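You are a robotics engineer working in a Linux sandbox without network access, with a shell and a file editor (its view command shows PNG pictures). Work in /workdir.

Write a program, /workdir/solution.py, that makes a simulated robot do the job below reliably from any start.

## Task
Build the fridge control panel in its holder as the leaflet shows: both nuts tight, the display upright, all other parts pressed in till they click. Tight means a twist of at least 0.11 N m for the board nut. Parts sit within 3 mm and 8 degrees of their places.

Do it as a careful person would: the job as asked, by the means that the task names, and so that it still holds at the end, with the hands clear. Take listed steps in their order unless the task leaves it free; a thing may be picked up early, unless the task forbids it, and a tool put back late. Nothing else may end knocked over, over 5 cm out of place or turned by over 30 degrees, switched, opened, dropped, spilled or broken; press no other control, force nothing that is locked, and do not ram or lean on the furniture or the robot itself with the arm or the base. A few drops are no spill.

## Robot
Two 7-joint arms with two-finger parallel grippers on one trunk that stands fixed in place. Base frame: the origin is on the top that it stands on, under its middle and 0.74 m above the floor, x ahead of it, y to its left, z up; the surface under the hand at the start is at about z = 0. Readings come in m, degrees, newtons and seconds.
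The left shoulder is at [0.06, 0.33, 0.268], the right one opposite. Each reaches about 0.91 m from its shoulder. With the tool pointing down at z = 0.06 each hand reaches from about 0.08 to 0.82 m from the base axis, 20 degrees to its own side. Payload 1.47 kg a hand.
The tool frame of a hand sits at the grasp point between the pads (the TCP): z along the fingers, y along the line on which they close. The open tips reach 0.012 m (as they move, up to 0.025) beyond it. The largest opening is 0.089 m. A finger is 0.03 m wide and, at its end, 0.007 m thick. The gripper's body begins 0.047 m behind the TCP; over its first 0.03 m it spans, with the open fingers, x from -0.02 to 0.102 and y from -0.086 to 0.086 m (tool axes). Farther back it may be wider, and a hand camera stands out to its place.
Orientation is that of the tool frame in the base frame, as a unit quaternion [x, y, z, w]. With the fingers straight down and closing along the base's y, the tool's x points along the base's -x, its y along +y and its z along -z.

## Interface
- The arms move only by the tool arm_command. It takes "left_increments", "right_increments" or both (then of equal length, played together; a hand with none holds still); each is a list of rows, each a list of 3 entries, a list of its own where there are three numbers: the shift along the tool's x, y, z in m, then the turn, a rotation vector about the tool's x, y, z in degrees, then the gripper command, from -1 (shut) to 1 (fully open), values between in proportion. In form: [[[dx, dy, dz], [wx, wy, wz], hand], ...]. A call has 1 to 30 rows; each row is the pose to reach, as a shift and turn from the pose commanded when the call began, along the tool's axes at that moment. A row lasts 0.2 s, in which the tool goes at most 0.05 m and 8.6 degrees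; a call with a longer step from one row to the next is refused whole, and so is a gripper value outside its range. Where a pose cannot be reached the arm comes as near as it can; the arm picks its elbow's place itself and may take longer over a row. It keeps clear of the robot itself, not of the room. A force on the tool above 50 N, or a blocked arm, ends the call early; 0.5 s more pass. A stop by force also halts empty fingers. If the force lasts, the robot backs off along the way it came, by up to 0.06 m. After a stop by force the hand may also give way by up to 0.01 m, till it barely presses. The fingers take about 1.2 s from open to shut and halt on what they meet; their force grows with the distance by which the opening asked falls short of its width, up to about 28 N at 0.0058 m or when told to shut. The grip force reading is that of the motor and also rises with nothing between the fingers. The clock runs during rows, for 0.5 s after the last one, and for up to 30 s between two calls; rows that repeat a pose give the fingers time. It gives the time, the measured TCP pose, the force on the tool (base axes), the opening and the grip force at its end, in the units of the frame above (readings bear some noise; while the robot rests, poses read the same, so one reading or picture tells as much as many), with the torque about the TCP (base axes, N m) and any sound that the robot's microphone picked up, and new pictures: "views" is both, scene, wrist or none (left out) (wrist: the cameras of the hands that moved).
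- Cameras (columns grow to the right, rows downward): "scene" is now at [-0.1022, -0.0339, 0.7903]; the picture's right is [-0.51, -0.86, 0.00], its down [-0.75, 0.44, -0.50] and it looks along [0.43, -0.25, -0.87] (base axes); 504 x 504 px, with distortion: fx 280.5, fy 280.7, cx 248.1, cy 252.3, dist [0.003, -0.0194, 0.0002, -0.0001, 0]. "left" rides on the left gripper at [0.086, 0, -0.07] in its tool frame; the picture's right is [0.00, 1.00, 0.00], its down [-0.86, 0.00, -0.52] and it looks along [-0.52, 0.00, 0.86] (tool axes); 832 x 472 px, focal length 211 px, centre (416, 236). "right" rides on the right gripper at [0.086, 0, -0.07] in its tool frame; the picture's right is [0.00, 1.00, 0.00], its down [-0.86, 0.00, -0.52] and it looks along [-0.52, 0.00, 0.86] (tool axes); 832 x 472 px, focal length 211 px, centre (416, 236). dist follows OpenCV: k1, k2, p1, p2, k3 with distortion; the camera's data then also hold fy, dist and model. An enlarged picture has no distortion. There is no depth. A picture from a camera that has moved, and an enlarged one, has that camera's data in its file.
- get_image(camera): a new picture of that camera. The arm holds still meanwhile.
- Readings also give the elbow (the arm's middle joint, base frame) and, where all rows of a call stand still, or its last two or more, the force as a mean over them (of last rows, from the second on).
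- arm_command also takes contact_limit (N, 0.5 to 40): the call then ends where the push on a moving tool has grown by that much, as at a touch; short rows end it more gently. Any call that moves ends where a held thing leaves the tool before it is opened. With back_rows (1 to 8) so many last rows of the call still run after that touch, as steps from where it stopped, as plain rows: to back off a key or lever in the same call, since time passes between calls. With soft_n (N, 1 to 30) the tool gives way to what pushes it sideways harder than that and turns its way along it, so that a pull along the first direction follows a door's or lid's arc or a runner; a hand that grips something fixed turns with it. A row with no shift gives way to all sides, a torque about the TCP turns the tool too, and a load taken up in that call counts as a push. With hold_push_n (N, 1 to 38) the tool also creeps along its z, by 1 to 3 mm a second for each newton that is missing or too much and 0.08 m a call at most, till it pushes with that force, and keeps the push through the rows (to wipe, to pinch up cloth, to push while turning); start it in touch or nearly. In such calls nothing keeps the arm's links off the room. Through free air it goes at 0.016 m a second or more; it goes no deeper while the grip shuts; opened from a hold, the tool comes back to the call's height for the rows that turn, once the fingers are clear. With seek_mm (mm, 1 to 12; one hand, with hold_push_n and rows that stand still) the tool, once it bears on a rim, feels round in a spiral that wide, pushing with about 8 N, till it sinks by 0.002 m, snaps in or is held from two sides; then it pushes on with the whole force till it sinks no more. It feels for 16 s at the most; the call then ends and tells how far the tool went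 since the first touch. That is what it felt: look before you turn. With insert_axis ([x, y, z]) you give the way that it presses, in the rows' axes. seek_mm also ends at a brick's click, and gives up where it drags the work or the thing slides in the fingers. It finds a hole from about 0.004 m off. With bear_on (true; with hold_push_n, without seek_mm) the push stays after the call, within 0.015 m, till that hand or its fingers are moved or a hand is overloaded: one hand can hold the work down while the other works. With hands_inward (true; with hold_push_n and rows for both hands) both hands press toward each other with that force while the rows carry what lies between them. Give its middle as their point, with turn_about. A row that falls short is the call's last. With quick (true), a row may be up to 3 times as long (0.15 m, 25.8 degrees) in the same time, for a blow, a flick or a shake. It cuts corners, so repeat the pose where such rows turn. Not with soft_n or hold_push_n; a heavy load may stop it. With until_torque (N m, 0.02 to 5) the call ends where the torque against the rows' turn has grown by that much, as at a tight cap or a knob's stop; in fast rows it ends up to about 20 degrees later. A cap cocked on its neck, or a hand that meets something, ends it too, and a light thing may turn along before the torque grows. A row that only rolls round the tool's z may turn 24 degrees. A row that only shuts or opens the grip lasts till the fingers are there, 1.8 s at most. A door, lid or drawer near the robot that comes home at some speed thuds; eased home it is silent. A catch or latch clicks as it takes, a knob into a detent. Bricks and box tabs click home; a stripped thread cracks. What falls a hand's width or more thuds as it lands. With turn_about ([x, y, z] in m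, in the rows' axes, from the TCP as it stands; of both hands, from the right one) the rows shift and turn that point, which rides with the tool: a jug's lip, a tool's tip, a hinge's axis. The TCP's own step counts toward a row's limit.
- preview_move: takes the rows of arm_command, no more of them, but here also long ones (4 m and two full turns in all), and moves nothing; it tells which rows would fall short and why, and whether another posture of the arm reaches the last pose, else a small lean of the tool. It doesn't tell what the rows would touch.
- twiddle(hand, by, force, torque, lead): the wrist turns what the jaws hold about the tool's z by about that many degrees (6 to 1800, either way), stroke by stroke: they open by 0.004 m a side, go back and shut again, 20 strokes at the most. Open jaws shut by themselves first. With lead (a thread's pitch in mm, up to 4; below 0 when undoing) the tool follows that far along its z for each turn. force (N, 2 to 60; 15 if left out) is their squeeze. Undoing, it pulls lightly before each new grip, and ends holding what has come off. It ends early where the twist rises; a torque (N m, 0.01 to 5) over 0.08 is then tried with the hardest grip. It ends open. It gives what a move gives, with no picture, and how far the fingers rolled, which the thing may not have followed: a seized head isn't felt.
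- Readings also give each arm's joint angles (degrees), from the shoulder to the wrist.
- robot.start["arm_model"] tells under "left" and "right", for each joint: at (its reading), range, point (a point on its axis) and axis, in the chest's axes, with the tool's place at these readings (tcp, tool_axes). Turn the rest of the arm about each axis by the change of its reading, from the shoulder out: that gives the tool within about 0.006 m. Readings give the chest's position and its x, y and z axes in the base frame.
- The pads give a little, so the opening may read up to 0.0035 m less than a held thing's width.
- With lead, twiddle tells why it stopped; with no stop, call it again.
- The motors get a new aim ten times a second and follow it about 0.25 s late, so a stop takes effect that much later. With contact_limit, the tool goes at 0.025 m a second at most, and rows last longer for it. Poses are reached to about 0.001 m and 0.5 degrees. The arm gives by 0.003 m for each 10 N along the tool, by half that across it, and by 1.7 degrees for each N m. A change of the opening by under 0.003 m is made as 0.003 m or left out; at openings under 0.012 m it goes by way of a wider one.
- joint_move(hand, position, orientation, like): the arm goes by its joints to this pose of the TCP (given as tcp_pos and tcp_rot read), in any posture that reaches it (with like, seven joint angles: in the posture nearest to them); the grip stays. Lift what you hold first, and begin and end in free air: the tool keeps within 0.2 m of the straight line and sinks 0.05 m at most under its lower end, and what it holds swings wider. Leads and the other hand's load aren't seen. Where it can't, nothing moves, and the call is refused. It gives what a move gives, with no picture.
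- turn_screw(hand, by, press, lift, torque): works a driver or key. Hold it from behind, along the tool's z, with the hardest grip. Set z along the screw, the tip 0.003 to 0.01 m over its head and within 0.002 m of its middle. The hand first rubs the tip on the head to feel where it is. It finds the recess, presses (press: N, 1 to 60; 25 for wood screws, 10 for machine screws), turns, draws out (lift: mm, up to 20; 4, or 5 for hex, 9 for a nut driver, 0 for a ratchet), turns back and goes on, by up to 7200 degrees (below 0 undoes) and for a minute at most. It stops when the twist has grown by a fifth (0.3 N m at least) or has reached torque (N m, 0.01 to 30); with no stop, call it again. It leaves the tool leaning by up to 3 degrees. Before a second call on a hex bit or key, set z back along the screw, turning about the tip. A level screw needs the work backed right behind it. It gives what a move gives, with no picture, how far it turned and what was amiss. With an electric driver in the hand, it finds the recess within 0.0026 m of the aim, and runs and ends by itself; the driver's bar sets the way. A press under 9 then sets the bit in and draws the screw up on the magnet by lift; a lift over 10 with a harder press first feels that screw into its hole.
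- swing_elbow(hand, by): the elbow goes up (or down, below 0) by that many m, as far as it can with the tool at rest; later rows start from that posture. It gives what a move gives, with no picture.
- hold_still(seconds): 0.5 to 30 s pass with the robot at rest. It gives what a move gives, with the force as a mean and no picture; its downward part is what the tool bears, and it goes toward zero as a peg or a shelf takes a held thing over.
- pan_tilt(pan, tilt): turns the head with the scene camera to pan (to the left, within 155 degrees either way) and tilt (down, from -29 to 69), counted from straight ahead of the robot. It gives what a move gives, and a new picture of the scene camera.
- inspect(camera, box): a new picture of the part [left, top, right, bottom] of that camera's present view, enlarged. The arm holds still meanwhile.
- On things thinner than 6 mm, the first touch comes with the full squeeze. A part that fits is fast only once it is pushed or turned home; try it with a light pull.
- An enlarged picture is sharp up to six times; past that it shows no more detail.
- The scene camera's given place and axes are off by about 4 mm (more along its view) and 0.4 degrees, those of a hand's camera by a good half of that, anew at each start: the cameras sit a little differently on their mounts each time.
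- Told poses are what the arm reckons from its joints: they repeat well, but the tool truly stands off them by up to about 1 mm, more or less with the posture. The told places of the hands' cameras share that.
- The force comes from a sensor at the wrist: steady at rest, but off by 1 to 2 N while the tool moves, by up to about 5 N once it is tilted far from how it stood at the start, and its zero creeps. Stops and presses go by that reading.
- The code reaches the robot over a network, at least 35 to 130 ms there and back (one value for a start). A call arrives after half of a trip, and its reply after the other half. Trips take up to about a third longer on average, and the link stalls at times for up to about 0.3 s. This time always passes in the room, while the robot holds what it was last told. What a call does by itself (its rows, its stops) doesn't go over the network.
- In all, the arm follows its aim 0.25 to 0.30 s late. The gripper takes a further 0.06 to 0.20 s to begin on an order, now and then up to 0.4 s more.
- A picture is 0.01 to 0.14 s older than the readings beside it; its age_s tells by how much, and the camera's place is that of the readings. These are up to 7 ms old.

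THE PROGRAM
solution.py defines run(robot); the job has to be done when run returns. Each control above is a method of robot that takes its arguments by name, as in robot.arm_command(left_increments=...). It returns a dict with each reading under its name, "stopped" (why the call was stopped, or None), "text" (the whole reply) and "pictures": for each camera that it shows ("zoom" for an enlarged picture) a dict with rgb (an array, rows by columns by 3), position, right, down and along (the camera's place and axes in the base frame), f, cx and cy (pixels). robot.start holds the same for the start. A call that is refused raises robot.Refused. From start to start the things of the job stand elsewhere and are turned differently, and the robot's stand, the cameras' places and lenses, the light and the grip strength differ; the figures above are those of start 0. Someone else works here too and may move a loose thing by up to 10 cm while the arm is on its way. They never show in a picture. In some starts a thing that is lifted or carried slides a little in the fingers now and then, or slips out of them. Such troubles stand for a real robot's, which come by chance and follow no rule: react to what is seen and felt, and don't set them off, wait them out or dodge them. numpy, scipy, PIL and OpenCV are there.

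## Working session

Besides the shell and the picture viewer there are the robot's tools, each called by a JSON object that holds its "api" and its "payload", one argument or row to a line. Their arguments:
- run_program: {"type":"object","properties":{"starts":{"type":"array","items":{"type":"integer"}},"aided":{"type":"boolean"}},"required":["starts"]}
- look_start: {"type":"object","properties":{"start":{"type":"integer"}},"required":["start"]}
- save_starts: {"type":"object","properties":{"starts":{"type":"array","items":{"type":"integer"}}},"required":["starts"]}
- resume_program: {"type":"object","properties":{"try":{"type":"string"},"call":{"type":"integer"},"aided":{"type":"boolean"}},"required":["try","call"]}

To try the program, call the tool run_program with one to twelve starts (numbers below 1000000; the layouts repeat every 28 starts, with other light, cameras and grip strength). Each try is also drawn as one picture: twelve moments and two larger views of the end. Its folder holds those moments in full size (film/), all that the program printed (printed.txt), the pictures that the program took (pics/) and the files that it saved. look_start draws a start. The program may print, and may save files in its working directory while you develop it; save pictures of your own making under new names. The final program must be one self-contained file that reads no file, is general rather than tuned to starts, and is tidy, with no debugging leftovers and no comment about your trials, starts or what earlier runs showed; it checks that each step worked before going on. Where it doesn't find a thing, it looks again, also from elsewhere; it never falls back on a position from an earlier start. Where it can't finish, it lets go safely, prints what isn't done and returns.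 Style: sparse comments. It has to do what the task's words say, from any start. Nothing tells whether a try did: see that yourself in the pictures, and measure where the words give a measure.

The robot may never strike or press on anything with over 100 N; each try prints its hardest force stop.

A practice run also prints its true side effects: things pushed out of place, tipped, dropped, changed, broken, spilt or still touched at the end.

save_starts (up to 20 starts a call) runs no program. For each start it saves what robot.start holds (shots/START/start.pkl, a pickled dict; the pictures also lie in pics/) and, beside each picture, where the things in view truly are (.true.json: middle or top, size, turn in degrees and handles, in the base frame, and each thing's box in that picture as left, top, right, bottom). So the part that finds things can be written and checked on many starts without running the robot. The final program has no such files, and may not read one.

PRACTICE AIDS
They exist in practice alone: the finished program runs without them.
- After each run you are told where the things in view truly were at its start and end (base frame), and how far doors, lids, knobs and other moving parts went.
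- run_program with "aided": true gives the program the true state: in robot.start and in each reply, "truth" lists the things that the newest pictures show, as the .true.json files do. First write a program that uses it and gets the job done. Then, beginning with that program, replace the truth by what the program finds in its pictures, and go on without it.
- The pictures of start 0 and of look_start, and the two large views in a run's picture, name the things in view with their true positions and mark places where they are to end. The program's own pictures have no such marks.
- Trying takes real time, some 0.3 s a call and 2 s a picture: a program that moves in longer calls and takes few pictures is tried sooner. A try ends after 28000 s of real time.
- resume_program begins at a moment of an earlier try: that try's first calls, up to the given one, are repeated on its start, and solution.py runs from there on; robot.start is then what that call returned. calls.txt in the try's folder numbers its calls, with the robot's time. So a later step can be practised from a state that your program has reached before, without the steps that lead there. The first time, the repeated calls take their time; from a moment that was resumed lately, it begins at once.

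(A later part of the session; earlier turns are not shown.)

{"api": "run_program", "payload": {
  "starts": [287,292,306,305,280,282,283,284,285,286,288,290],
  "aided": true
}}

```text
start 287: the program ran to its end; ended at 1168 s after 731 calls; force stops 0; side effects: none; picture: runs/036_start287/film.png
truly, at the start (base frame, m): circuit board middle [0.159, -0.28, 0.025], turned 86.0 degrees; board nut middle [0.101, -0.182, 0.006], turned -75.0 degrees; board nut middle [0.332, -0.246, 0.006], turned -145.0 degrees; fuse middle [0.387, -0.054, 0.015], turned -87.0 degrees; relay middle [0.439, -0.066, 0.009], turned -47.0 degrees; buzzer middle [0.247, 0.054, 0.009], turned -78.0 degrees; number display middle [0.208, -0.478, 0.009], turned 154.0 degrees; panel cover middle [0.391, -0.26, 0.017], turned -90.0 degrees; orange key cap middle [0.304, -0.44, 0.008], turned 144.0 degrees; blue key cap middle [0.409, -0.466, 0.008], turned -63.0 degrees; green key cap middle [0.273, -0.488, 0.008], turned 43.0 degrees; leaflet middle [0.579, -0.252, 0.133], turned -92.0 degrees; fuse rest middle [0.388, -0.054, 0.007], turned -87.0 degrees; panel back plate middle [0.265, -0.215, 0.026], turned -90.0 degrees; dishcloth middle [0.341, 0.174, 0.016], its own corners [[0.32, 0.155, 0.001], [0.338, 0.069, 0.009], [0.285, 0.182, 0.035], [0.431, 0.267, 0.001]], 32% lying open; board rest middle [0.175, -0.189, 0.006], turned -87.0 degrees
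truly, at the end (base frame, m): circuit board middle [0.267, -0.215, 0.039], turned -90.0 degrees; board nut middle [0.266, -0.077, 0.034], turned -73.0 degrees; fuse middle [0.267, -0.117, 0.038], turned -90.0 degrees; relay middle [0.267, -0.153, 0.038], turned -89.0 degrees; number display middle [0.267, -0.227, 0.038], turned -90.0 degrees; panel cover middle [0.266, -0.215, 0.035], turned -90.0 degrees; orange key cap middle [0.267, -0.267, 0.054], turned -171.0 degrees; blue key cap middle [0.267, -0.293, 0.054], turned -123.0 degrees; green key cap middle [0.267, -0.319, 0.054], turned 105.0 degrees; mist bottle middle [0.215, 0.367, 0.056], turned -90.0 degrees; scouring block middle [0.215, 0.296, 0.039], turned 0.0 degrees; teal cleaning caddy middle [0.375, 0.427, 0.023], turned -90.0 degrees; leaflet middle [0.594, 0.402, 0.133], turned -90.0 degrees; dishcloth middle [0.341, 0.174, 0.016], its own corners [[0.32, 0.155, 0.001], [0.338, 0.069, 0.009], [0.285, 0.182, 0.035], [0.431, 0.267, 0.001]], 32% lying open; drip cup middle [0.215, 0.438, 0.022], turned -90.0 degrees
The panel is built.

start 292: the program ran to its end; ended at 1197 s after 781 calls; force stops 0; side effects: none; picture: runs/036_start292/film.png
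truly, at the start (base frame, m): circuit board middle [0.152, -0.141, 0.025], turned 87.0 degrees; board nut middle [0.454, 0.096, 0.006], turned 175.0 degrees; board nut middle [0.204, -0.393, 0.006], turned 59.0 degrees; fuse middle [0.397, -0.019, 0.015], turned -84.0 degrees; relay middle [0.225, 0.068, 0.009], turned 139.0 degrees; buzzer middle [0.353, 0.089, 0.009], turned -18.0 degrees; number display middle [0.393, -0.206, 0.009], turned 93.0 degrees; panel cover middle [0.487, -0.149, 0.017], turned -91.0 degrees; orange key cap middle [0.426, -0.402, 0.008], turned 147.0 degrees; blue key cap middle [0.241, -0.313, 0.008], turned -103.0 degrees; green key cap middle [0.386, -0.386, 0.008], turned 158.0 degrees; fuse rest middle [0.397, -0.019, 0.007], turned -84.0 degrees; panel back plate middle [0.315, -0.165, 0.026], turned -90.0 degrees; leaflet middle [0.643, -0.17, 0.133], turned -93.0 degrees; dishcloth middle [0.391, 0.224, 0.016], its own corners [[0.37, 0.206, 0.001], [0.388, 0.119, 0.009], [0.335, 0.232, 0.035], [0.481, 0.317, 0.001]], 32% lying open; board rest middle [0.172, -0.197, 0.006], turned -88.0 degrees
truly, at the end (base frame, m): circuit board middle [0.315, -0.165, 0.039], turned -90.0 degrees; board nut middle [0.316, -0.026, 0.034], turned 171.0 degrees; board nut middle [0.316, -0.302, 0.034], turned 87.0 degrees; fuse middle [0.316, -0.067, 0.038], turned -90.0 degrees; relay middle [0.316, -0.103, 0.038], turned 90.0 degrees; buzzer middle [0.316, -0.133, 0.038], turned -48.0 degrees; number display middle [0.315, -0.177, 0.038], turned -90.0 degrees; panel cover middle [0.316, -0.164, 0.035], turned -90.0 degrees; orange key cap middle [0.315, -0.217, 0.054], turned 177.0 degrees; blue key cap middle [0.315, -0.243, 0.054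], turned -27.0 degrees; green key cap middle [0.315, -0.269, 0.054], turned 172.0 degrees; scouring block middle [0.265, 0.346, 0.039], turned 0.0 degrees; mist bottle middle [0.265, 0.417, 0.056], turned -90.0 degrees; dishcloth middle [0.391, 0.224, 0.016], its own corners [[0.37, 0.206, 0.001], [0.388, 0.119, 0.009], [0.335, 0.232, 0.035], [0.481, 0.317, 0.001]], 32% lying open; drip cup middle [0.265, 0.488, 0.022], turned -90.0 degrees; teal cleaning caddy middle [0.425, 0.477, 0.023], turned -90.0 degrees
The panel is built.

start 306: the program ran to its end; ended at 1074 s after 705 calls; force stops 0; side effects: none; picture: runs/036_start306/film.png
truly, at the start (base frame, m): circuit board middle [0.168, -0.304, 0.02], turned 85.0 degrees; board nut middle [0.187, -0.014, 0.006], turned -84.0 degrees; board nut middle [0.088, -0.18, 0.006], turned 2.0 degrees; fuse middle [0.478, 0.007, 0.015], turned -81.0 degrees; relay middle [0.388, 0.062, 0.009], turned 13.0 degrees; buzzer middle [0.409, -0.197, 0.009], turned 41.0 degrees; number display middle [0.318, -0.426, 0.009], turned 37.0 degrees; panel cover middle [0.477, -0.209, 0.017], turned -90.0 degrees; orange key cap middle [0.357, -0.373, 0.008], turned 16.0 degrees; blue key cap middle [0.384, -0.311, 0.008], turned -93.0 degrees; green key cap middle [0.393, -0.066, 0.008], turned 156.0 degrees; leaflet middle [0.625, -0.185, 0.133], turned -91.0 degrees; fuse rest middle [0.479, 0.007, 0.007], turned -81.0 degrees; panel back plate middle [0.315, -0.165, 0.026], turned -90.0 degrees; dishcloth middle [0.391, 0.224, 0.016], its own corners [[0.37, 0.205, 0.001], [0.388, 0.119, 0.009], [0.335, 0.232, 0.035], [0.481, 0.317, 0.001]], 32% lying open; board rest middle [0.213, -0.157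, 0.006], turned -92.0 degrees
truly, at the end (base frame, m): circuit board middle [0.315, -0.166, 0.039], turned -90.0 degrees; fuse middle [0.316, -0.067, 0.038], turned -90.0 degrees; relay middle [0.316, -0.104, 0.038], turned 0.0 degrees; buzzer middle [0.315, -0.134, 0.038], turned -4.0 degrees; number display middle [0.315, -0.178, 0.038], turned -90.0 degrees; panel cover middle [0.314, -0.164, 0.035], turned -90.0 degrees; orange key cap middle [0.315, -0.218, 0.054], turned 46.0 degrees; blue key cap middle [0.315, -0.244, 0.054], turned -137.0 degrees; green key cap middle [0.315, -0.27, 0.054], turned 127.0 degrees; scouring block middle [0.265, 0.346, 0.039], turned 0.0 degrees; mist bottle middle [0.265, 0.417, 0.056], turned -90.0 degrees; dishcloth middle [0.391, 0.224, 0.016], its own corners [[0.37, 0.205, 0.001], [0.388, 0.119, 0.009], [0.335, 0.232, 0.035], [0.481, 0.317, 0.001]], 32% lying open; drip cup middle [0.265, 0.488, 0.022], turned -90.0 degrees; teal cleaning caddy middle [0.425, 0.477, 0.023], turned -90.0 degrees
The panel is built.

start 305: the program ran to its end; ended at 1109 s after 721 calls; force stops 0; side effects: none; picture: runs/036_start305/film.png
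truly, at the start (base frame, m): circuit board middle [0.195, -0.309, 0.022], turned -106.0 degrees; board nut middle [0.333, -0.14, 0.006], turned 1.0 degrees; board nut middle [0.355, -0.573, 0.006], turned -110.0 degrees; fuse middle [0.39, -0.172, 0.015], turned -72.0 degrees; relay middle [0.475, -0.124, 0.009], turned -150.0 degrees; buzzer middle [0.206, -0.525, 0.009], turned -167.0 degrees; number display middle [0.289, -0.039, 0.009], turned -138.0 degrees; panel cover middle [0.477, -0.386, 0.017], turned -94.0 degrees; orange key cap middle [0.226, -0.561, 0.008], turned -168.0 degrees; blue key cap middle [0.198, -0.612, 0.008], turned -112.0 degrees; green key cap middle [0.149, -0.56, 0.008], turned -17.0 degrees; dishcloth middle [0.391, 0.024, 0.016], its own corners [[0.37, 0.005, 0.001], [0.388, -0.081, 0.009], [0.335, 0.032, 0.035], [0.481, 0.117, 0.001]], 32% lying open; fuse rest middle [0.39, -0.172, 0.007], turned -72.0 degrees; scouring block middle [0.265, 0.146, 0.039], turned 0.0 degrees; mist bottle middle [0.265, 0.217, 0.056], turned -90.0 degrees; leaflet middle [0.631, -0.32, 0.133], turned -91.0 degrees
truly, at the end (base frame, m): circuit board middle [0.315, -0.365, 0.039], turned -90.0 degrees; board nut middle [0.316, -0.226, 0.034], turned 13.0 degrees; board nut middle [0.315, -0.502, 0.034], turned -144.0 degrees; fuse middle [0.315, -0.266, 0.038], turned -90.0 degrees; relay middle [0.315, -0.303, 0.038], turned -90.0 degrees; buzzer middle [0.315, -0.333, 0.038], turned -168.0 degrees; number display middle [0.315, -0.377, 0.038], turned -90.0 degrees; panel cover middle [0.315, -0.364, 0.035], turned -90.0 degrees; orange key cap middle [0.315, -0.417, 0.054], turned -137.0 degrees; blue key cap middle [0.314, -0.443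, 0.054], turned -82.0 degrees; green key cap middle [0.314, -0.469, 0.054], turned -17.0 degrees; handle divider middle [0.41, 0.455, 0.069], turned -90.0 degrees; mist bottle middle [0.265, 0.217, 0.056], turned -90.0 degrees; scrubbing brush middle [0.265, 0.43, 0.039], turned -90.0 degrees; drip cup middle [0.265, 0.288, 0.022], turned -90.0 degrees; teal cleaning caddy middle [0.425, 0.277, 0.023], turned -90.0 degrees
The panel is built.

start 280: the program ran to its end; ended at 1928 s after 1200 calls; force stops 0; side effects: none; picture: runs/036_start280/film.png
truly, at the start (base frame, m): circuit board middle [0.225, -0.229, 0.025], turned -88.0 degrees; board nut middle [0.251, 0.008, 0.006], turned 31.0 degrees; board nut middle [0.142, -0.468, 0.006], turned -73.0 degrees; fuse middle [0.403, -0.107, 0.015], turned -92.0 degrees; relay middle [0.498, -0.054, 0.009], turned 173.0 degrees; buzzer middle [0.2, -0.499, 0.009], turned 5.0 degrees; number display middle [0.105, -0.206, 0.009], turned -161.0 degrees; panel cover middle [0.48, -0.265, 0.017], turned -90.0 degrees; orange key cap middle [0.4, -0.173, 0.008], turned 173.0 degrees; blue key cap middle [0.118, -0.267, 0.008], turned 13.0 degrees; green key cap middle [0.414, -0.303, 0.008], turned -34.0 degrees; fuse rest middle [0.404, -0.107, 0.007], turned -92.0 degrees; dishcloth middle [0.391, 0.124, 0.016], its own corners [[0.37, 0.106, 0.001], [0.388, 0.019, 0.009], [0.335, 0.132, 0.035], [0.481, 0.217, 0.001]], 32% lying open; leaflet middle [0.637, -0.286, 0.133], turned -94.0 degrees; panel back plate middle [0.315, -0.265, 0.026], turned -90.0 degrees; board rest middle [0.225, -0.229, 0.006], turned -88.0 degrees
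truly, at the end (base frame, m): circuit board middle [0.315, -0.265, 0.039], turned -90.0 degrees; fuse middle [0.316, -0.168, 0.038], turned -90.0 degrees; relay middle [0.315, -0.203, 0.038], turned 180.0 degrees; number display middle [0.315, -0.277, 0.038], turned -90.0 degrees; panel cover middle [0.315, -0.265, 0.035], turned -90.0 degrees; orange key cap middle [0.315, -0.317, 0.054], turned 128.0 degrees; blue key cap middle [0.315, -0.343, 0.054], turned -104.0 degrees; green key cap middle [0.315, -0.369, 0.054], turned -3.0 degrees; mist bottle middle [0.265, 0.317, 0.056], turned -90.0 degrees; scouring block middle [0.265, 0.246, 0.039], turned 0.0 degrees; drip cup middle [0.265, 0.388, 0.022], turned -90.0 degrees; teal cleaning caddy middle [0.425, 0.377, 0.023], turned -90.0 degrees; handle divider middle [0.41, 0.555, 0.069], turned -90.0 degrees; scrubbing brush middle [0.265, 0.53, 0.039], turned -90.0 degrees
The panel is built.

start 282: the program ran to its end; ended at 1145 s after 741 calls; force stops 0; side effects: none; picture: runs/036_start282/film.png
truly, at the start (base frame, m): circuit board middle [0.225, -0.253, 0.025], turned 92.0 degrees; board nut middle [0.369, 0.01, 0.006], turned 131.0 degrees; board nut middle [0.252, -0.092, 0.006], turned 125.0 degrees; fuse middle [0.409, -0.081, 0.015], turned -97.0 degrees; relay middle [0.155, 0.063, 0.009], turned -92.0 degrees; buzzer middle [0.387, -0.413, 0.009], turned 80.0 degrees; number display middle [0.178, -0.008, 0.009], turned 71.0 degrees; panel cover middle [0.476, -0.212, 0.017], turned -88.0 degrees; orange key cap middle [0.393, -0.222, 0.008], turned 107.0 degrees; blue key cap middle [0.411, -0.494, 0.008], turned 9.0 degrees; green key cap middle [0.151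, -0.196, 0.008], turned 111.0 degrees; fuse rest middle [0.409, -0.081, 0.007], turned -97.0 degrees; dishcloth middle [0.391, 0.174, 0.016], its own corners [[0.37, 0.156, 0.001], [0.388, 0.069, 0.009], [0.335, 0.182, 0.035], [0.481, 0.267, 0.001]], 32% lying open; panel back plate middle [0.315, -0.215, 0.026], turned -90.0 degrees; board rest middle [0.213, -0.23, 0.006], turned -91.0 degrees; leaflet middle [0.645, -0.255, 0.133], turned -84.0 degrees
truly, at the end (base frame, m): circuit board middle [0.316, -0.214, 0.039], turned -90.0 degrees; board nut middle [0.316, -0.076, 0.034], turned 110.0 degrees; fuse middle [0.316, -0.116, 0.039], turned -90.0 degrees; buzzer middle [0.316, -0.182, 0.038], turned 35.0 degrees; number display middle [0.316, -0.226, 0.038], turned -90.0 degrees; panel cover middle [0.316, -0.214, 0.035], turned -90.0 degrees; orange key cap middle [0.316, -0.266, 0.054], turned 107.0 degrees; blue key cap middle [0.315, -0.292, 0.054], turned 40.0 degrees; green key cap middle [0.315, -0.318, 0.054], turned -99.0 degrees; mist bottle middle [0.265, 0.367, 0.056], turned -90.0 degrees; scouring block middle [0.265, 0.296, 0.039], turned 0.0 degrees; drip cup middle [0.265, 0.438, 0.022], turned -90.0 degrees; teal cleaning caddy middle [0.425, 0.427, 0.023], turned -90.0 degrees; dishcloth middle [0.391, 0.174, 0.016], its own corners [[0.37, 0.156, 0.001], [0.388, 0.069, 0.009], [0.335, 0.182, 0.035], [0.481, 0.267, 0.001]], 32% lying open
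The panel is built.

start 283: the program ran to its end; ended at 1290 s after 764 calls; force stops 0; side effects: none; picture: runs/036_start283/film.png
truly, at the start (base frame, m): circuit board middle [0.22, -0.165, 0.025], turned -90.0 degrees; board nut middle [0.272, -0.478, 0.006], turned 170.0 degrees; fuse middle [0.426, -0.024, 0.015], turned -92.0 degrees; relay middle [0.217, 0.05, 0.009], turned -63.0 degrees; buzzer middle [0.303, 0.063, 0.009], turned -151.0 degrees; panel cover middle [0.448, -0.239, 0.017], turned -92.0 degrees; blue key cap middle [0.569, -0.403, 0.008], turned -104.0 degrees; fuse rest middle [0.426, -0.024, 0.007], turned -92.0 degrees; leaflet middle [0.653, -0.157, 0.133], turned -90.0 degrees; panel back plate middle [0.315, -0.165, 0.026], turned -90.0 degrees; board rest middle [0.22, -0.165, 0.006], turned -90.0 degrees; dishcloth middle [0.391, 0.224, 0.016], its own corners [[0.37, 0.206, 0.001], [0.388, 0.119, 0.009], [0.335, 0.232, 0.035], [0.481, 0.317, 0.001]], 32% lying open
truly, at the end (base frame, m): circuit board middle [0.316, -0.165, 0.039], turned -90.0 degrees; board nut middle [0.316, -0.303, 0.034], turned -1.0 degrees; board nut middle [0.316, -0.027, 0.034], turned -179.0 degrees; fuse middle [0.316, -0.067, 0.038], turned -90.0 degrees; relay middle [0.217, 0.05, 0.009], turned -63.0 degrees; buzzer middle [0.317, -0.135, 0.04], turned 172.0 degrees; number display middle [0.154, -0.162, 0.009], turned -7.0 degrees; panel cover middle [0.448, -0.239, 0.017], turned -92.0 degrees; orange key cap middle [0.158, -0.274, 0.008], turned 90.0 degrees; blue key cap middle [0.569, -0.403, 0.008], turned -104.0 degrees; green key cap middle [0.124, -0.119, 0.008], turned -1.0 degrees; scouring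 block middle [0.265, 0.346, 0.039], turned 0.0 degrees; mist bottle middle [0.265, 0.417, 0.056], turned -90.0 degrees; dishcloth middle [0.391, 0.224, 0.016], its own corners [[0.37, 0.206, 0.001], [0.388, 0.119, 0.009], [0.335, 0.232, 0.035], [0.481, 0.317, 0.001]], 32% lying open; drip cup middle [0.265, 0.488, 0.022], turned -90.0 degrees; teal cleaning caddy middle [0.425, 0.477, 0.023], turned -90.0 degrees
Stopped, because the buzzer could not be fitted. Not fitted: buzzer, relay, display, cover, orange cap, blue cap, green cap.

start 284: the program ran to its end; ended at 1202 s after 747 calls; force stops 0; side effects: none; picture: runs/036_start284/film.png
truly, at the start (base frame, m): circuit board middle [0.211, -0.189, 0.025], turned 91.0 degrees; board nut middle [0.412, 0.1, 0.006], turned 15.0 degrees; board nut middle [0.407, -0.312, 0.006], turned -53.0 degrees; fuse middle [0.292, 0.07, 0.015], turned -120.0 degrees; relay middle [0.412, -0.175, 0.009], turned 162.0 degrees; buzzer middle [0.136, -0.147, 0.009], turned 64.0 degrees; number display middle [0.467, -0.381, 0.009], turned -25.0 degrees; panel cover middle [0.489, -0.169, 0.017], turned -90.0 degrees; orange key cap middle [0.146, -0.255, 0.008], turned 166.0 degrees; blue key cap middle [0.247, -0.411, 0.008], turned -97.0 degrees; green key cap middle [0.274, -0.367, 0.008], turned 64.0 degrees; panel back plate middle [0.315, -0.165, 0.026], turned -90.0 degrees; leaflet middle [0.637, -0.144, 0.133], turned -91.0 degrees; fuse rest middle [0.292, 0.07, 0.007], turned -120.0 degrees; board rest middle [0.221, -0.202, 0.006], turned -87.0 degrees; dishcloth middle [0.391, 0.224, 0.016], its own corners [[0.37, 0.205, 0.001], [0.388, 0.119, 0.009], [0.335, 0.232, 0.035],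 [0.481, 0.317, 0.001]], 32% lying open
truly, at the end (base frame, m): circuit board middle [0.316, -0.165, 0.039], turned -90.0 degrees; board nut middle [0.316, -0.027, 0.034], turned 11.0 degrees; board nut middle [0.316, -0.303, 0.034], turned -143.0 degrees; fuse middle [0.316, -0.066, 0.038], turned -90.0 degrees; relay middle [0.316, -0.103, 0.038], turned -180.0 degrees; number display middle [0.316, -0.177, 0.038], turned -90.0 degrees; panel cover middle [0.316, -0.165, 0.035], turned -90.0 degrees; orange key cap middle [0.316, -0.217, 0.054], turned -148.0 degrees; blue key cap middle [0.317, -0.243, 0.054], turned -37.0 degrees; green key cap middle [0.317, -0.269, 0.054], turned 79.0 degrees; scouring block middle [0.265, 0.346, 0.039], turned 0.0 degrees; mist bottle middle [0.265, 0.417, 0.056], turned -90.0 degrees; dishcloth middle [0.391, 0.224, 0.016], its own corners [[0.37, 0.205, 0.001], [0.388, 0.119, 0.009], [0.335, 0.232, 0.035], [0.481, 0.317, 0.001]], 32% lying open; drip cup middle [0.265, 0.488, 0.022], turned -90.0 degrees; teal cleaning caddy middle [0.425, 0.477, 0.023], turned -90.0 degrees
The panel is built.

start 285: the program ran to its end; ended at 1178 s after 710 calls; force stops 0; side effects: none; picture: runs/036_start285/film.png
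truly, at the start (base frame, m): circuit board middle [0.207, -0.074, 0.021], turned -76.0 degrees; board nut middle [0.318, 0.028, 0.006], turned 154.0 degrees; board nut middle [0.421, -0.434, 0.006], turned 134.0 degrees; fuse middle [0.392, -0.107, 0.015], turned -90.0 degrees; buzzer middle [0.411, -0.277, 0.009], turned -154.0 degrees; number display middle [0.338, -0.539, 0.009], turned 143.0 degrees; panel cover middle [0.478, -0.235, 0.017], turned -94.0 degrees; blue key cap middle [0.38, -0.45, 0.008], turned -54.0 degrees; green key cap middle [0.234, -0.421, 0.008], turned 70.0 degrees; leaflet middle [0.649, -0.14, 0.133], turned -90.0 degrees; dishcloth middle [0.391, 0.124, 0.016], its own corners [[0.37, 0.106, 0.001], [0.388, 0.019, 0.009], [0.335, 0.132, 0.035], [0.481, 0.217, 0.001]], 32% lying open; fuse rest middle [0.393, -0.107, 0.007], turned -90.0 degrees; panel back plate middle [0.315, -0.265, 0.026], turned -90.0 degrees; scouring block middle [0.265, 0.246, 0.039], turned 0.0 degrees
truly, at the end (base frame, m): circuit board middle [0.316, -0.265, 0.039], turned -90.0 degrees; board nut middle [0.316, -0.403, 0.034], turned 89.0 degrees; board nut middle [0.316, -0.127, 0.034], turned 160.0 degrees; fuse middle [0.316, -0.167, 0.038], turned -90.0 degrees; buzzer middle [0.316, -0.233, 0.038], turned -154.0 degrees; number display middle [0.316, -0.277, 0.038], turned -90.0 degrees; panel cover middle [0.316, -0.265, 0.035], turned -90.0 degrees; orange key cap middle [0.316, -0.317, 0.054], turned -130.0 degrees; blue key cap middle [0.316, -0.343, 0.054], turned -84.0 degrees; green key cap middle [0.316, -0.369, 0.054], turned 70.0 degrees; mist bottle middle [0.265, 0.317, 0.056], turned -90.0 degrees; scouring block middle [0.265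, 0.246, 0.039], turned 0.0 degrees; drip cup middle [0.265, 0.388, 0.022], turned -90.0 degrees; teal cleaning caddy middle [0.425, 0.377, 0.023], turned -90.0 degrees; handle divider middle [0.41, 0.555, 0.069], turned -90.0 degrees; scrubbing brush middle [0.265, 0.53, 0.039], turned -90.0 degrees
The panel is built.

start 286: the program ran to its end; ended at 1244 s after 766 calls; force stops 0; side effects: none; picture: runs/036_start286/film.png
truly, at the start (base frame, m): circuit board middle [0.206, -0.202, 0.025], turned -93.0 degrees; board nut middle [0.343, 0.073, 0.006], turned -178.0 degrees; board nut middle [0.397, -0.254, 0.006], turned 67.0 degrees; fuse middle [0.399, -0.004, 0.015], turned -97.0 degrees; relay middle [0.301, 0.118, 0.009], turned -88.0 degrees; buzzer middle [0.413, -0.438, 0.009], turned -105.0 degrees; number display middle [0.217, 0.0, 0.009], turned -179.0 degrees; panel cover middle [0.48, -0.165, 0.017], turned -90.0 degrees; orange key cap middle [0.279, -0.449, 0.008], turned -87.0 degrees; blue key cap middle [0.127, -0.041, 0.008], turned -81.0 degrees; green key cap middle [0.382, -0.121, 0.008], turned 115.0 degrees; fuse rest middle [0.399, -0.004, 0.007], turned -97.0 degrees; panel back plate middle [0.315, -0.165, 0.026], turned -90.0 degrees; leaflet middle [0.646, -0.198, 0.133], turned -85.0 degrees; dishcloth middle [0.391, 0.224, 0.016], its own corners [[0.37, 0.206, 0.001], [0.388, 0.119, 0.009], [0.335, 0.232, 0.035], [0.481, 0.317, 0.001]], 32% lying open; board rest middle [0.206, -0.202, 0.006], turned -93.0 degrees
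truly, at the end (base frame, m): circuit board middle [0.317, -0.165, 0.039], turned -90.0 degrees; board nut middle [0.316, -0.026, 0.034], turned 164.0 degrees; board nut middle [0.316, -0.302, 0.034], turned 61.0 degrees; fuse middle [0.316, -0.067, 0.038], turned -90.0 degrees; relay middle [0.316, -0.103, 0.038], turned -180.0 degrees; buzzer middle [0.317, -0.133, 0.038], turned -59.0 degrees; number display middle [0.317, -0.177, 0.038], turned -90.0 degrees; panel cover middle [0.316, -0.164, 0.035], turned -90.0 degrees; orange key cap middle [0.317, -0.217, 0.054], turned -42.0 degrees; blue key cap middle [0.317, -0.243, 0.054], turned 159.0 degrees; green key cap middle [0.317, -0.269, 0.054], turned 40.0 degrees; scouring block middle [0.265, 0.346, 0.039], turned 0.0 degrees; mist bottle middle [0.265, 0.417, 0.056], turned -90.0 degrees; dishcloth middle [0.391, 0.224, 0.016], its own corners [[0.37, 0.206, 0.001], [0.388, 0.119, 0.009], [0.335, 0.232, 0.035], [0.481, 0.317, 0.001]], 32% lying open; drip cup middle [0.265, 0.488, 0.022], turned -90.0 degrees; teal cleaning caddy middle [0.425, 0.477, 0.023], turned -90.0 degrees
The panel is built.

start 288: the program ran to its end; ended at 1232 s after 759 calls; force stops 0; side effects: none; picture: runs/036_start288/film.png
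truly, at the start (base frame, m): circuit board middle [0.222, -0.26, 0.025], turned -90.0 degrees; board nut middle [0.058, -0.13, 0.006], turned 177.0 degrees; board nut middle [0.396, -0.378, 0.006], turned 5.0 degrees; fuse middle [0.374, -0.051, 0.015], turned -61.0 degrees; relay middle [0.151, -0.087, 0.009], turned 11.0 degrees; buzzer middle [0.205, -0.069, 0.009], turned 5.0 degrees; number display middle [0.196, -0.525, 0.009], turned 91.0 degrees; panel cover middle [0.453, -0.332, 0.017], turned -91.0 degrees; orange key cap middle [0.167, -0.297, 0.008], turned -64.0 degrees; blue key cap middle [0.371, -0.303, 0.008], turned 172.0 degrees; green key cap middle [0.206, -0.462, 0.008], turned 82.0 degrees; fuse rest middle [0.375, -0.051, 0.007], turned -61.0 degrees; panel back plate middle [0.315, -0.265, 0.026], turned -90.0 degrees; dishcloth middle [0.391, 0.124, 0.016], its own corners [[0.37, 0.106, 0.001], [0.388, 0.019, 0.009], [0.335, 0.132, 0.035], [0.481, 0.217, 0.001]], 32% lying open; board rest middle [0.222, -0.26, 0.006], turned -90.0 degrees; leaflet middle [0.64, -0.233, 0.133], turned -94.0 degrees
truly, at the end (base frame, m): circuit board middle [0.316, -0.265, 0.039], turned -90.0 degrees; board nut middle [0.315, -0.402, 0.034], turned -90.0 degrees; fuse middle [0.317, -0.168, 0.038], turned -90.0 degrees; buzzer middle [0.317, -0.233, 0.038], turned -39.0 degrees; number display middle [0.316, -0.277, 0.038], turned -90.0 degrees; panel cover middle [0.315, -0.264, 0.035], turned -90.0 degrees; orange key cap middle [0.316, -0.317, 0.054], turned -4.0 degrees; blue key cap middle [0.316, -0.343, 0.054], turned 142.0 degrees; green key cap middle [0.316, -0.369, 0.054], turned 98.0 degrees; mist bottle middle [0.265, 0.317,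 0.056], turned -90.0 degrees; scouring block middle [0.265, 0.246, 0.039], turned 0.0 degrees; drip cup middle [0.265, 0.388, 0.022], turned -90.0 degrees; teal cleaning caddy middle [0.425, 0.377, 0.023], turned -90.0 degrees; handle divider middle [0.41, 0.555, 0.069], turned -90.0 degrees; scrubbing brush middle [0.265, 0.53, 0.039], turned -90.0 degrees
The panel is built.

start 290: the program ran to its end; ended at 1141 s after 734 calls; force stops 0; side effects: none; picture: runs/036_start290/film.png
truly, at the start (base frame, m): circuit board middle [0.222, -0.183, 0.025], turned -91.0 degrees; board nut middle [0.219, 0.035, 0.006], turned -59.0 degrees; board nut middle [0.395, -0.176, 0.006], turned -177.0 degrees; fuse middle [0.384, 0.042, 0.015], turned -87.0 degrees; relay middle [0.479, -0.43, 0.009], turned -24.0 degrees; buzzer middle [0.303, -0.431, 0.009], turned -26.0 degrees; number display middle [0.081, -0.156, 0.009], turned -44.0 degrees; panel cover middle [0.471, -0.161, 0.017], turned -87.0 degrees; orange key cap middle [0.386, -0.366, 0.008], turned 155.0 degrees; blue key cap middle [0.185, -0.389, 0.008], turned -91.0 degrees; green key cap middle [0.388, -0.229, 0.008], turned -20.0 degrees; panel back plate middle [0.315, -0.165, 0.026], turned -90.0 degrees; fuse rest middle [0.385, 0.042, 0.007], turned -87.0 degrees; board rest middle [0.222, -0.183, 0.006], turned -91.0 degrees; leaflet middle [0.638, -0.23, 0.133], turned -87.0 degrees; dishcloth middle [0.391, 0.224, 0.016], its own corners [[0.37, 0.206, 0.001], [0.388, 0.119, 0.009], [0.335, 0.232, 0.035], [0.481, 0.317, 0.001]], 32% lying open
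truly, at the end (base frame, m): circuit board middle [0.316, -0.165, 0.039], turned -90.0 degrees; board nut middle [0.316, -0.303, 0.034], turned -123.0 degrees; board nut middle [0.316, -0.027, 0.034], turned -166.0 degrees; fuse middle [0.316, -0.066, 0.038], turned -90.0 degrees; relay middle [0.316, -0.103, 0.038], turned 0.0 degrees; buzzer middle [0.316, -0.133, 0.038], turned 34.0 degrees; number display middle [0.316, -0.177, 0.038], turned -90.0 degrees; panel cover middle [0.316, -0.165, 0.035], turned -90.0 degrees; orange key cap middle [0.316, -0.217, 0.054], turned 170.0 degrees; blue key cap middle [0.316, -0.243, 0.054], turned -30.0 degrees; green key cap middle [0.316, -0.269, 0.054], turned -64.0 degrees; scouring block middle [0.265, 0.346, 0.039], turned 0.0 degrees; mist bottle middle [0.265, 0.417, 0.056], turned -90.0 degrees; dishcloth middle [0.391, 0.224, 0.016], its own corners [[0.37, 0.206, 0.001], [0.388, 0.119, 0.009], [0.335, 0.232, 0.035], [0.481, 0.317, 0.001]], 32% lying open; drip cup middle [0.265, 0.488, 0.022], turned -90.0 degrees; teal cleaning caddy middle [0.425, 0.477, 0.023], turned -90.0 degrees
The panel is built.
```

```bash
cd /workdir && grep -v stroke runs/036_start283/trace.txt | cut -c1-190 | tail -90
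```

```text
 530 t877 push False ((9, 16),)
 539 t888 sink 9.8 of 12 F[0.3 0.3 0.2]
 539 t888 touch 5.8
 539 t888 RAISE fit Trouble the buzzer sits askew
Trying again: the buzzer sits askew.
 544 t892 examine 0.04 5s buzzer [ 314.9 -126.3   29.1] TRUE err[-1.1  2.7 -2.4] yaw0.0 tilt48 z[0.027, 0.053]
 547 t902   best sight buzzer s0.64 m0.60 n66 d[-0.4  1.3  0. ] tilt0.0  TRUE err[-1.5  4.  -2.4] yaw0.0 tilt48 z[0.027, 0.053]
 552 t908 sink -0.1 of 18 F[ 0.   0.5 -0.5]
 556 t912 take == buzzer right g16@0,0,13 o16.0 lean0 q[ 37. -14.   2. 156.   0.  38. -52.]
 558 t913 measure_hold buzzer s0.00 hold[-2.5 -0.1 32.8] TRUE err[ 0.3  3.  -2.7] yaw0.0 tilt46 z[0.061, 0.088]
 558 t913   fit measure_base board s0.98 n214 d[ 0.1 -1.   0. ] r[ 0.  0. -0.]  TRUE err[ 0.4 -0.2  0. ] yaw0.0 tilt0 z[0.026, 0.052]
 563 t918 measure_hold buzzer s0.00 hold[-2.5 -0.1 32.8] TRUE err[ 0.5  3.1 -2.1] yaw0.0 tilt46 z[0.035, 0.062]
 563 t918   fit measure_base board s0.89 n133 d[-0.5  0.2  0. ] r[ 0.  0. -0.]  TRUE err[0.6 0.3 0. ] yaw0.0 tilt0 z[0.026, 0.052]
 566 t922 sink 2.9 of 10 F[ 0.   0.4 -0.2]
 569 t927 push False ((9, 16),)
 577 t938 sink 8.5 of 12 F[-0.1  0.3  0.3]
 577 t938 touch 4.5
 582 t946 push False ((12, 20, 28, 37),)
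 582 t946 RAISE fit Misfit the buzzer does not click
Trying again: the buzzer does not click.
 587 t951 examine 0.04 8s NO TRUE err[-0.5 -0.7  0.5] yaw0.0 tilt65 z[0.026, 0.053]
 587 t951 RAISE fit Trouble the buzzer is not where it was seen
Trying again: the buzzer is not where it was seen.
 587 t951 fell_home False
 591 t962 examine 0.09 3s buzzer/lying [ 318.8 -213.7   25.5] TRUE err[  2.8 -81.7  -5.5] yaw-11.4 tilt65 z[0.026, 0.053]
 591 t962 search buzzer/lying [ 318.8 -213.7   25.5] TRUE err[  2.8 -81.7  -5.5] yaw-11.4 tilt65 z[0.026, 0.053]
 594 t971   best sight buzzer/lying s0.52 m0.60 n57 d[-4.5  1.3  0. ] tilt0.0  TRUE err[ -1.7 -80.4  -5.5] yaw-11.9 tilt65 z[0.026, 0.053]
 594 t971 RAISE take Trouble the buzzer is not where it was seen
Trying again: the buzzer is not where it was seen.
 595 t972 fell_home False
 599 t976 examine 0.09 11s buzzer [ 316.1 -270.3    0. ] TRUE err[   0.1 -138.3  -30.5] yaw0.0 tilt65 z[0.026, 0.053]
 599 t976 search buzzer [ 316.1 -270.3    0. ] TRUE err[   0.1 -138.3  -30.5] yaw0.0 tilt65 z[0.026, 0.053]
 601 t989 RAISE fit Trouble the buzzer is out of reach
Trying again: the buzzer is out of reach.
 601 t989 fell_home False
 607 t995 examine 0.09 11s NO TRUE err[   0.1 -138.3  -30.5] yaw0.0 tilt65 z[0.026, 0.053]
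 617 t1018 examine 0.04 1s NO TRUE err[ 88.3 261.4 -31. ] yaw169.6 tilt65 z[0.026, 0.053]
 621 t1022 examine 0.04 2s NO TRUE err[ 51.9 262.2 -31. ] yaw-151.2 tilt65 z[0.026, 0.053]
 630 t1036 examine 0.04 6s NO TRUE err[  -5.6 -204.7  -30.5] yaw0.0 tilt65 z[0.026, 0.053]
 636 t1051 examine 0.04 2s NO TRUE err[ 50.2 259.  -31. ] yaw-42.0 tilt65 z[0.026, 0.053]
 647 t1070 examine 0.04 3s NO TRUE err[ 26.4 314.  -31. ] yaw-42.1 tilt65 z[0.026, 0.053]
 653 t1084 examine 0.04 10s NO TRUE err[  13.4 -203.5  -30.5] yaw0.0 tilt65 z[0.026, 0.053]
 662 t1110 examine 0.04 2s NO TRUE err[ 41.7 290.7 -30.5] yaw0.0 tilt65 z[0.026, 0.053]
 667 t1126 examine 0.04 5s buzzer [ 316.9 -128.5   24. ] TRUE err[ 0.9  3.5 -6.5] yaw0.0 tilt65 z[0.026, 0.053]
 667 t1126 search buzzer [ 316.9 -128.5   24. ] TRUE err[ 0.9  3.5 -6.5] yaw0.0 tilt65 z[0.026, 0.053]
 670 t1137   best sight buzzer s0.55 m0.60 n41 d[-0.3  2.7  0. ] tilt0.0  TRUE err[ 0.6  6.2 -6.5] yaw0.0 tilt65 z[0.026, 0.053]
 673 t1142 sink 0.0 of 18 F[ 0.   0.4 -0.3]
 677 t1146 take == buzzer right g16@0,0,13 o16.0 lean0 q[ 36. -14.   2. 156.   1.  39. -52.]
 679 t1147 measure_hold buzzer s0.48 hold[ 0.2 -0.  28.9] TRUE err[ 0.4  6.6 -0.7] yaw0.0 tilt65 z[0.064, 0.091]
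 679 t1147   fit measure_base board s0.97 n234 d[1.1 0.5 0. ] r[0. 0. 0.]  TRUE err[ 0.1  0.2 -0. ] yaw0.0 tilt0 z[0.026, 0.052]
 681 t1149 measure_hold buzzer s0.59 hold[ 0.3 -0.1 34.1] TRUE err[ 0.5  6.8 -6. ] yaw0.0 tilt65 z[0.033, 0.06]
 681 t1149   fit measure_base board s0.87 n133 d[-0.2 -0.1  0. ] r[0. 0. 0.]  TRUE err[-0.   0.5 -0. ] yaw0.1 tilt0 z[0.026, 0.052]
 685 t1154 sink 3.1 of 10 F[-0.2  0.1  0.1]
 688 t1159 push False ((9, 16),)
 695 t1169 sink 7.7 of 12 F[0.2 0.1 0.2]
 695 t1169 touch 3.7
 700 t1177 push False ((12, 20, 28, 37),)
 700 t1177 RAISE fit Misfit the buzzer does not click
Trying again: the buzzer does not click.
 705 t1182 examine 0.04 4s buzzer/lying [ 319.2 -143.9   15.8] TRUE err[  2.2  -8.9 -16.2] yaw8.2 tilt114 z[0.026, 0.053]
 708 t1192   best sight buzzer/lying s0.54 m0.60 n8 d[2.4 4.9 0. ] tilt0.0  TRUE err[  4.5  -3.9 -16.2] yaw35.8 tilt114 z[0.026, 0.053]
 708 t1192 RAISE take Trouble the buzzer has moved
Trying again: the buzzer has moved.
 713 t1196 examine 0.04 4s buzzer/lying [ 325.3 -146.     0. ] TRUE err[  8.3 -11.  -32. ] yaw8.3 tilt114 z[0.026, 0.053]
 716 t1207 RAISE tip_over Trouble the buzzer is out of reach
Trying again: the buzzer is out of reach.
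 716 t1207 fell_home False
 722 t1212 examine 0.09 6s buzzer/lying [ 316.7 -142.5   27. ] TRUE err[-0.3 -7.5 -5. ] yaw7.9 tilt114 z[0.026, 0.053]
 722 t1212 search buzzer/lying [ 316.7 -142.5   27. ] TRUE err[-0.3 -7.5 -5. ] yaw7.9 tilt114 z[0.026, 0.053]
 726 t1225   best sight buzzer/lying s0.65 m0.60 n65 d[-3.9  2.8  0. ] tilt0.0  TRUE err[-4.2 -4.7 -5. ] yaw83.1 tilt114 z[0.026, 0.053]
 726 t1225 RAISE take Trouble the buzzer has moved
Trying again: the buzzer has moved.
 731 t1230 examine 0.04 4s buzzer/lying [ 315.7 -142.5   26.8] TRUE err[-1.3 -7.5 -5.2] yaw8.2 tilt114 z[0.026, 0.053]
 734 t1238   best sight buzzer/lying s0.59 m0.60 n64 d[-4.7  1.5  0. ] tilt0.0  TRUE err[-5.9 -6.1 -5.2] yaw-81.9 tilt114 z[0.026, 0.053]
 734 t1238 RAISE take Trouble the buzzer has moved
Trying again: the buzzer has moved.
 739 t1243 examine 0.04 6s buzzer [ 314.4 -136.8    5.7] TRUE err[ -2.6  -1.8 -25.8] yaw0.0 tilt114 z[0.026, 0.053]
 742 t1252 RAISE fit Trouble the buzzer is out of reach
Trying again: the buzzer is out of reach.
 742 t1252 fell_home False
 748 t1257 examine 0.09 8s buzzer/lying [ 316.1 -143.3   29.2] TRUE err[-0.9 -8.3 -2.8] yaw-172.0 tilt114 z[0.026, 0.053]
 748 t1257 search buzzer/lying [ 316.1 -143.3   29.2] TRUE err[-0.9 -8.3 -2.8] yaw-172.0 tilt114 z[0.026, 0.053]
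 752 t1272   best sight buzzer/lying s0.58 m0.60 n70 d[-1.3  3.7  0. ] tilt0.0  TRUE err[-2.2 -4.7 -2.8] yaw88.2 tilt114 z[0.026, 0.053]
 752 t1272 RAISE take Trouble the buzzer has moved
Trying again: the buzzer has moved.
 757 t1276 examine 0.04 3s buzzer/lying [ 315.8 -142.5   27.6] TRUE err[-1.2 -7.5 -4.4] yaw8.1 tilt114 z[0.026, 0.053]
 760 t1284   best sight buzzer/lying s0.63 m0.60 n67 d[-2.6  2.7  0. ] tilt0.0  TRUE err[-3.8 -4.8 -4.4] yaw-97.1 tilt114 z[0.026, 0.053]
 760 t1284 RAISE take Trouble the buzzer has moved
Trying again: the buzzer has moved.
 760 t1284 RAISE build GiveUp the buzzer could not be fitted
```

```bash
cd /workdir && for d in runs/036_*; do echo "== $d"; grep -i "again" $d/trace.txt | cut -c1-170; done; wc -l src/*
```

```text
== runs/036_start280
Trying again: the right arm was stopped on its way.
Trying again: the fuse does not click.
 724 t1180 STOP arm_command stopped in row 3 (right hand): it sank and bears again, or is held from two sides; the commanded pose is now the measured one
 724 t1180 SEEK display 10.1s moved [-2.5 -0.7 -3.8] F [-1.3  0.9  1.4] None  it sank and bears again, or is held fro
 891 t1410 STOP arm_command stopped in row 3 (right hand): it sank and bears again, or is held from two sides; the commanded pose is now the measured one
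 891 t1410 SEEK blue cap 4.5s moved [-2.1  1.8 -5.9] F [-0.8 -0.8  1. ] snap  it sank and bears again, or is held fro
Trying again: the right arm was stopped on its way.
Trying again: the green cap is not where it was seen.
Trying again: the green cap is not where it was seen.
Trying again: the green cap does not go into its place.
Trying again: the right arm was stopped on its way.
Trying again: the right arm was stopped on its way.
1194 t1922 STOP arm_command stopped in row 3 (right hand): it sank and bears again, or is held from two sides; the commanded pose is now the measured one
1194 t1922 SEEK green cap 6.0s moved [-0.7  2.5 -6. ] F [-0.8 -0.6  0.1] snap  it sank and bears again, or is held fro
== runs/036_start282
Trying again: the nut needs another grip.
Trying again: the display is not where it was seen.
== runs/036_start283
Trying again: the buzzer is not where it was seen.
Trying again: the buzzer sits askew.
Trying again: the buzzer does not click.
Trying again: the buzzer is not where it was seen.
Trying again: the buzzer is not where it was seen.
Trying again: the buzzer is out of reach.
Trying again: the buzzer does not click.
Trying again: the buzzer has moved.
Trying again: the buzzer is out of reach.
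Trying again: the buzzer has moved.
Trying again: the buzzer has moved.
Trying again: the buzzer is out of reach.
Trying again: the buzzer has moved.
Trying again: the buzzer has moved.
== runs/036_start284
Trying again: the nut is not where it was seen.
== runs/036_start285
== runs/036_start286
Trying again: the display is not where it was seen.
== runs/036_start287
 674 t1091 STOP arm_command stopped in row 3 (right hand): it sank and bears again, or is held from two sides; the commanded pose is now the measured one
 674 t1091 SEEK blue cap 2.2s moved [-0.1  1.  -5.8] F [ 0.1 -0.3  0.1] snap  it sank and bears again, or is held fro
Trying again: the green cap is not where it was seen.
== runs/036_start288
Trying again: the fuse is out of reach.
Trying again: the fingers do not get round the fuse.
Trying again: the fuse is out of reach.
Trying again: the fuse is out of reach.
== runs/036_start290
== runs/036_start292
Trying again: the buzzer is not where it was seen.
== runs/036_start305
== runs/036_start306
 648 t1002 STOP arm_command stopped in row 3 (right hand): it sank and bears again, or is held from two sides; the commanded pose is now the measured one
 648 t1002 SEEK orange cap 5.2s moved [-1.6 -0.2 -5.4] F [0.4 0.4 1. ] snap  it sank and bears again, or is held fro
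    92 src/00_head.py
   326 src/10_fit.py
   122 src/12_shapes.py
   144 src/14_kinds.py
   175 src/15_find.py
    98 src/20_kinematics.py
   197 src/25_space.py
   148 src/30_arm.py
   111 src/35_pilot.py
   213 src/40_bench.py
   301 src/50_handling.py
   337 src/60_job.py
  2264 total
```

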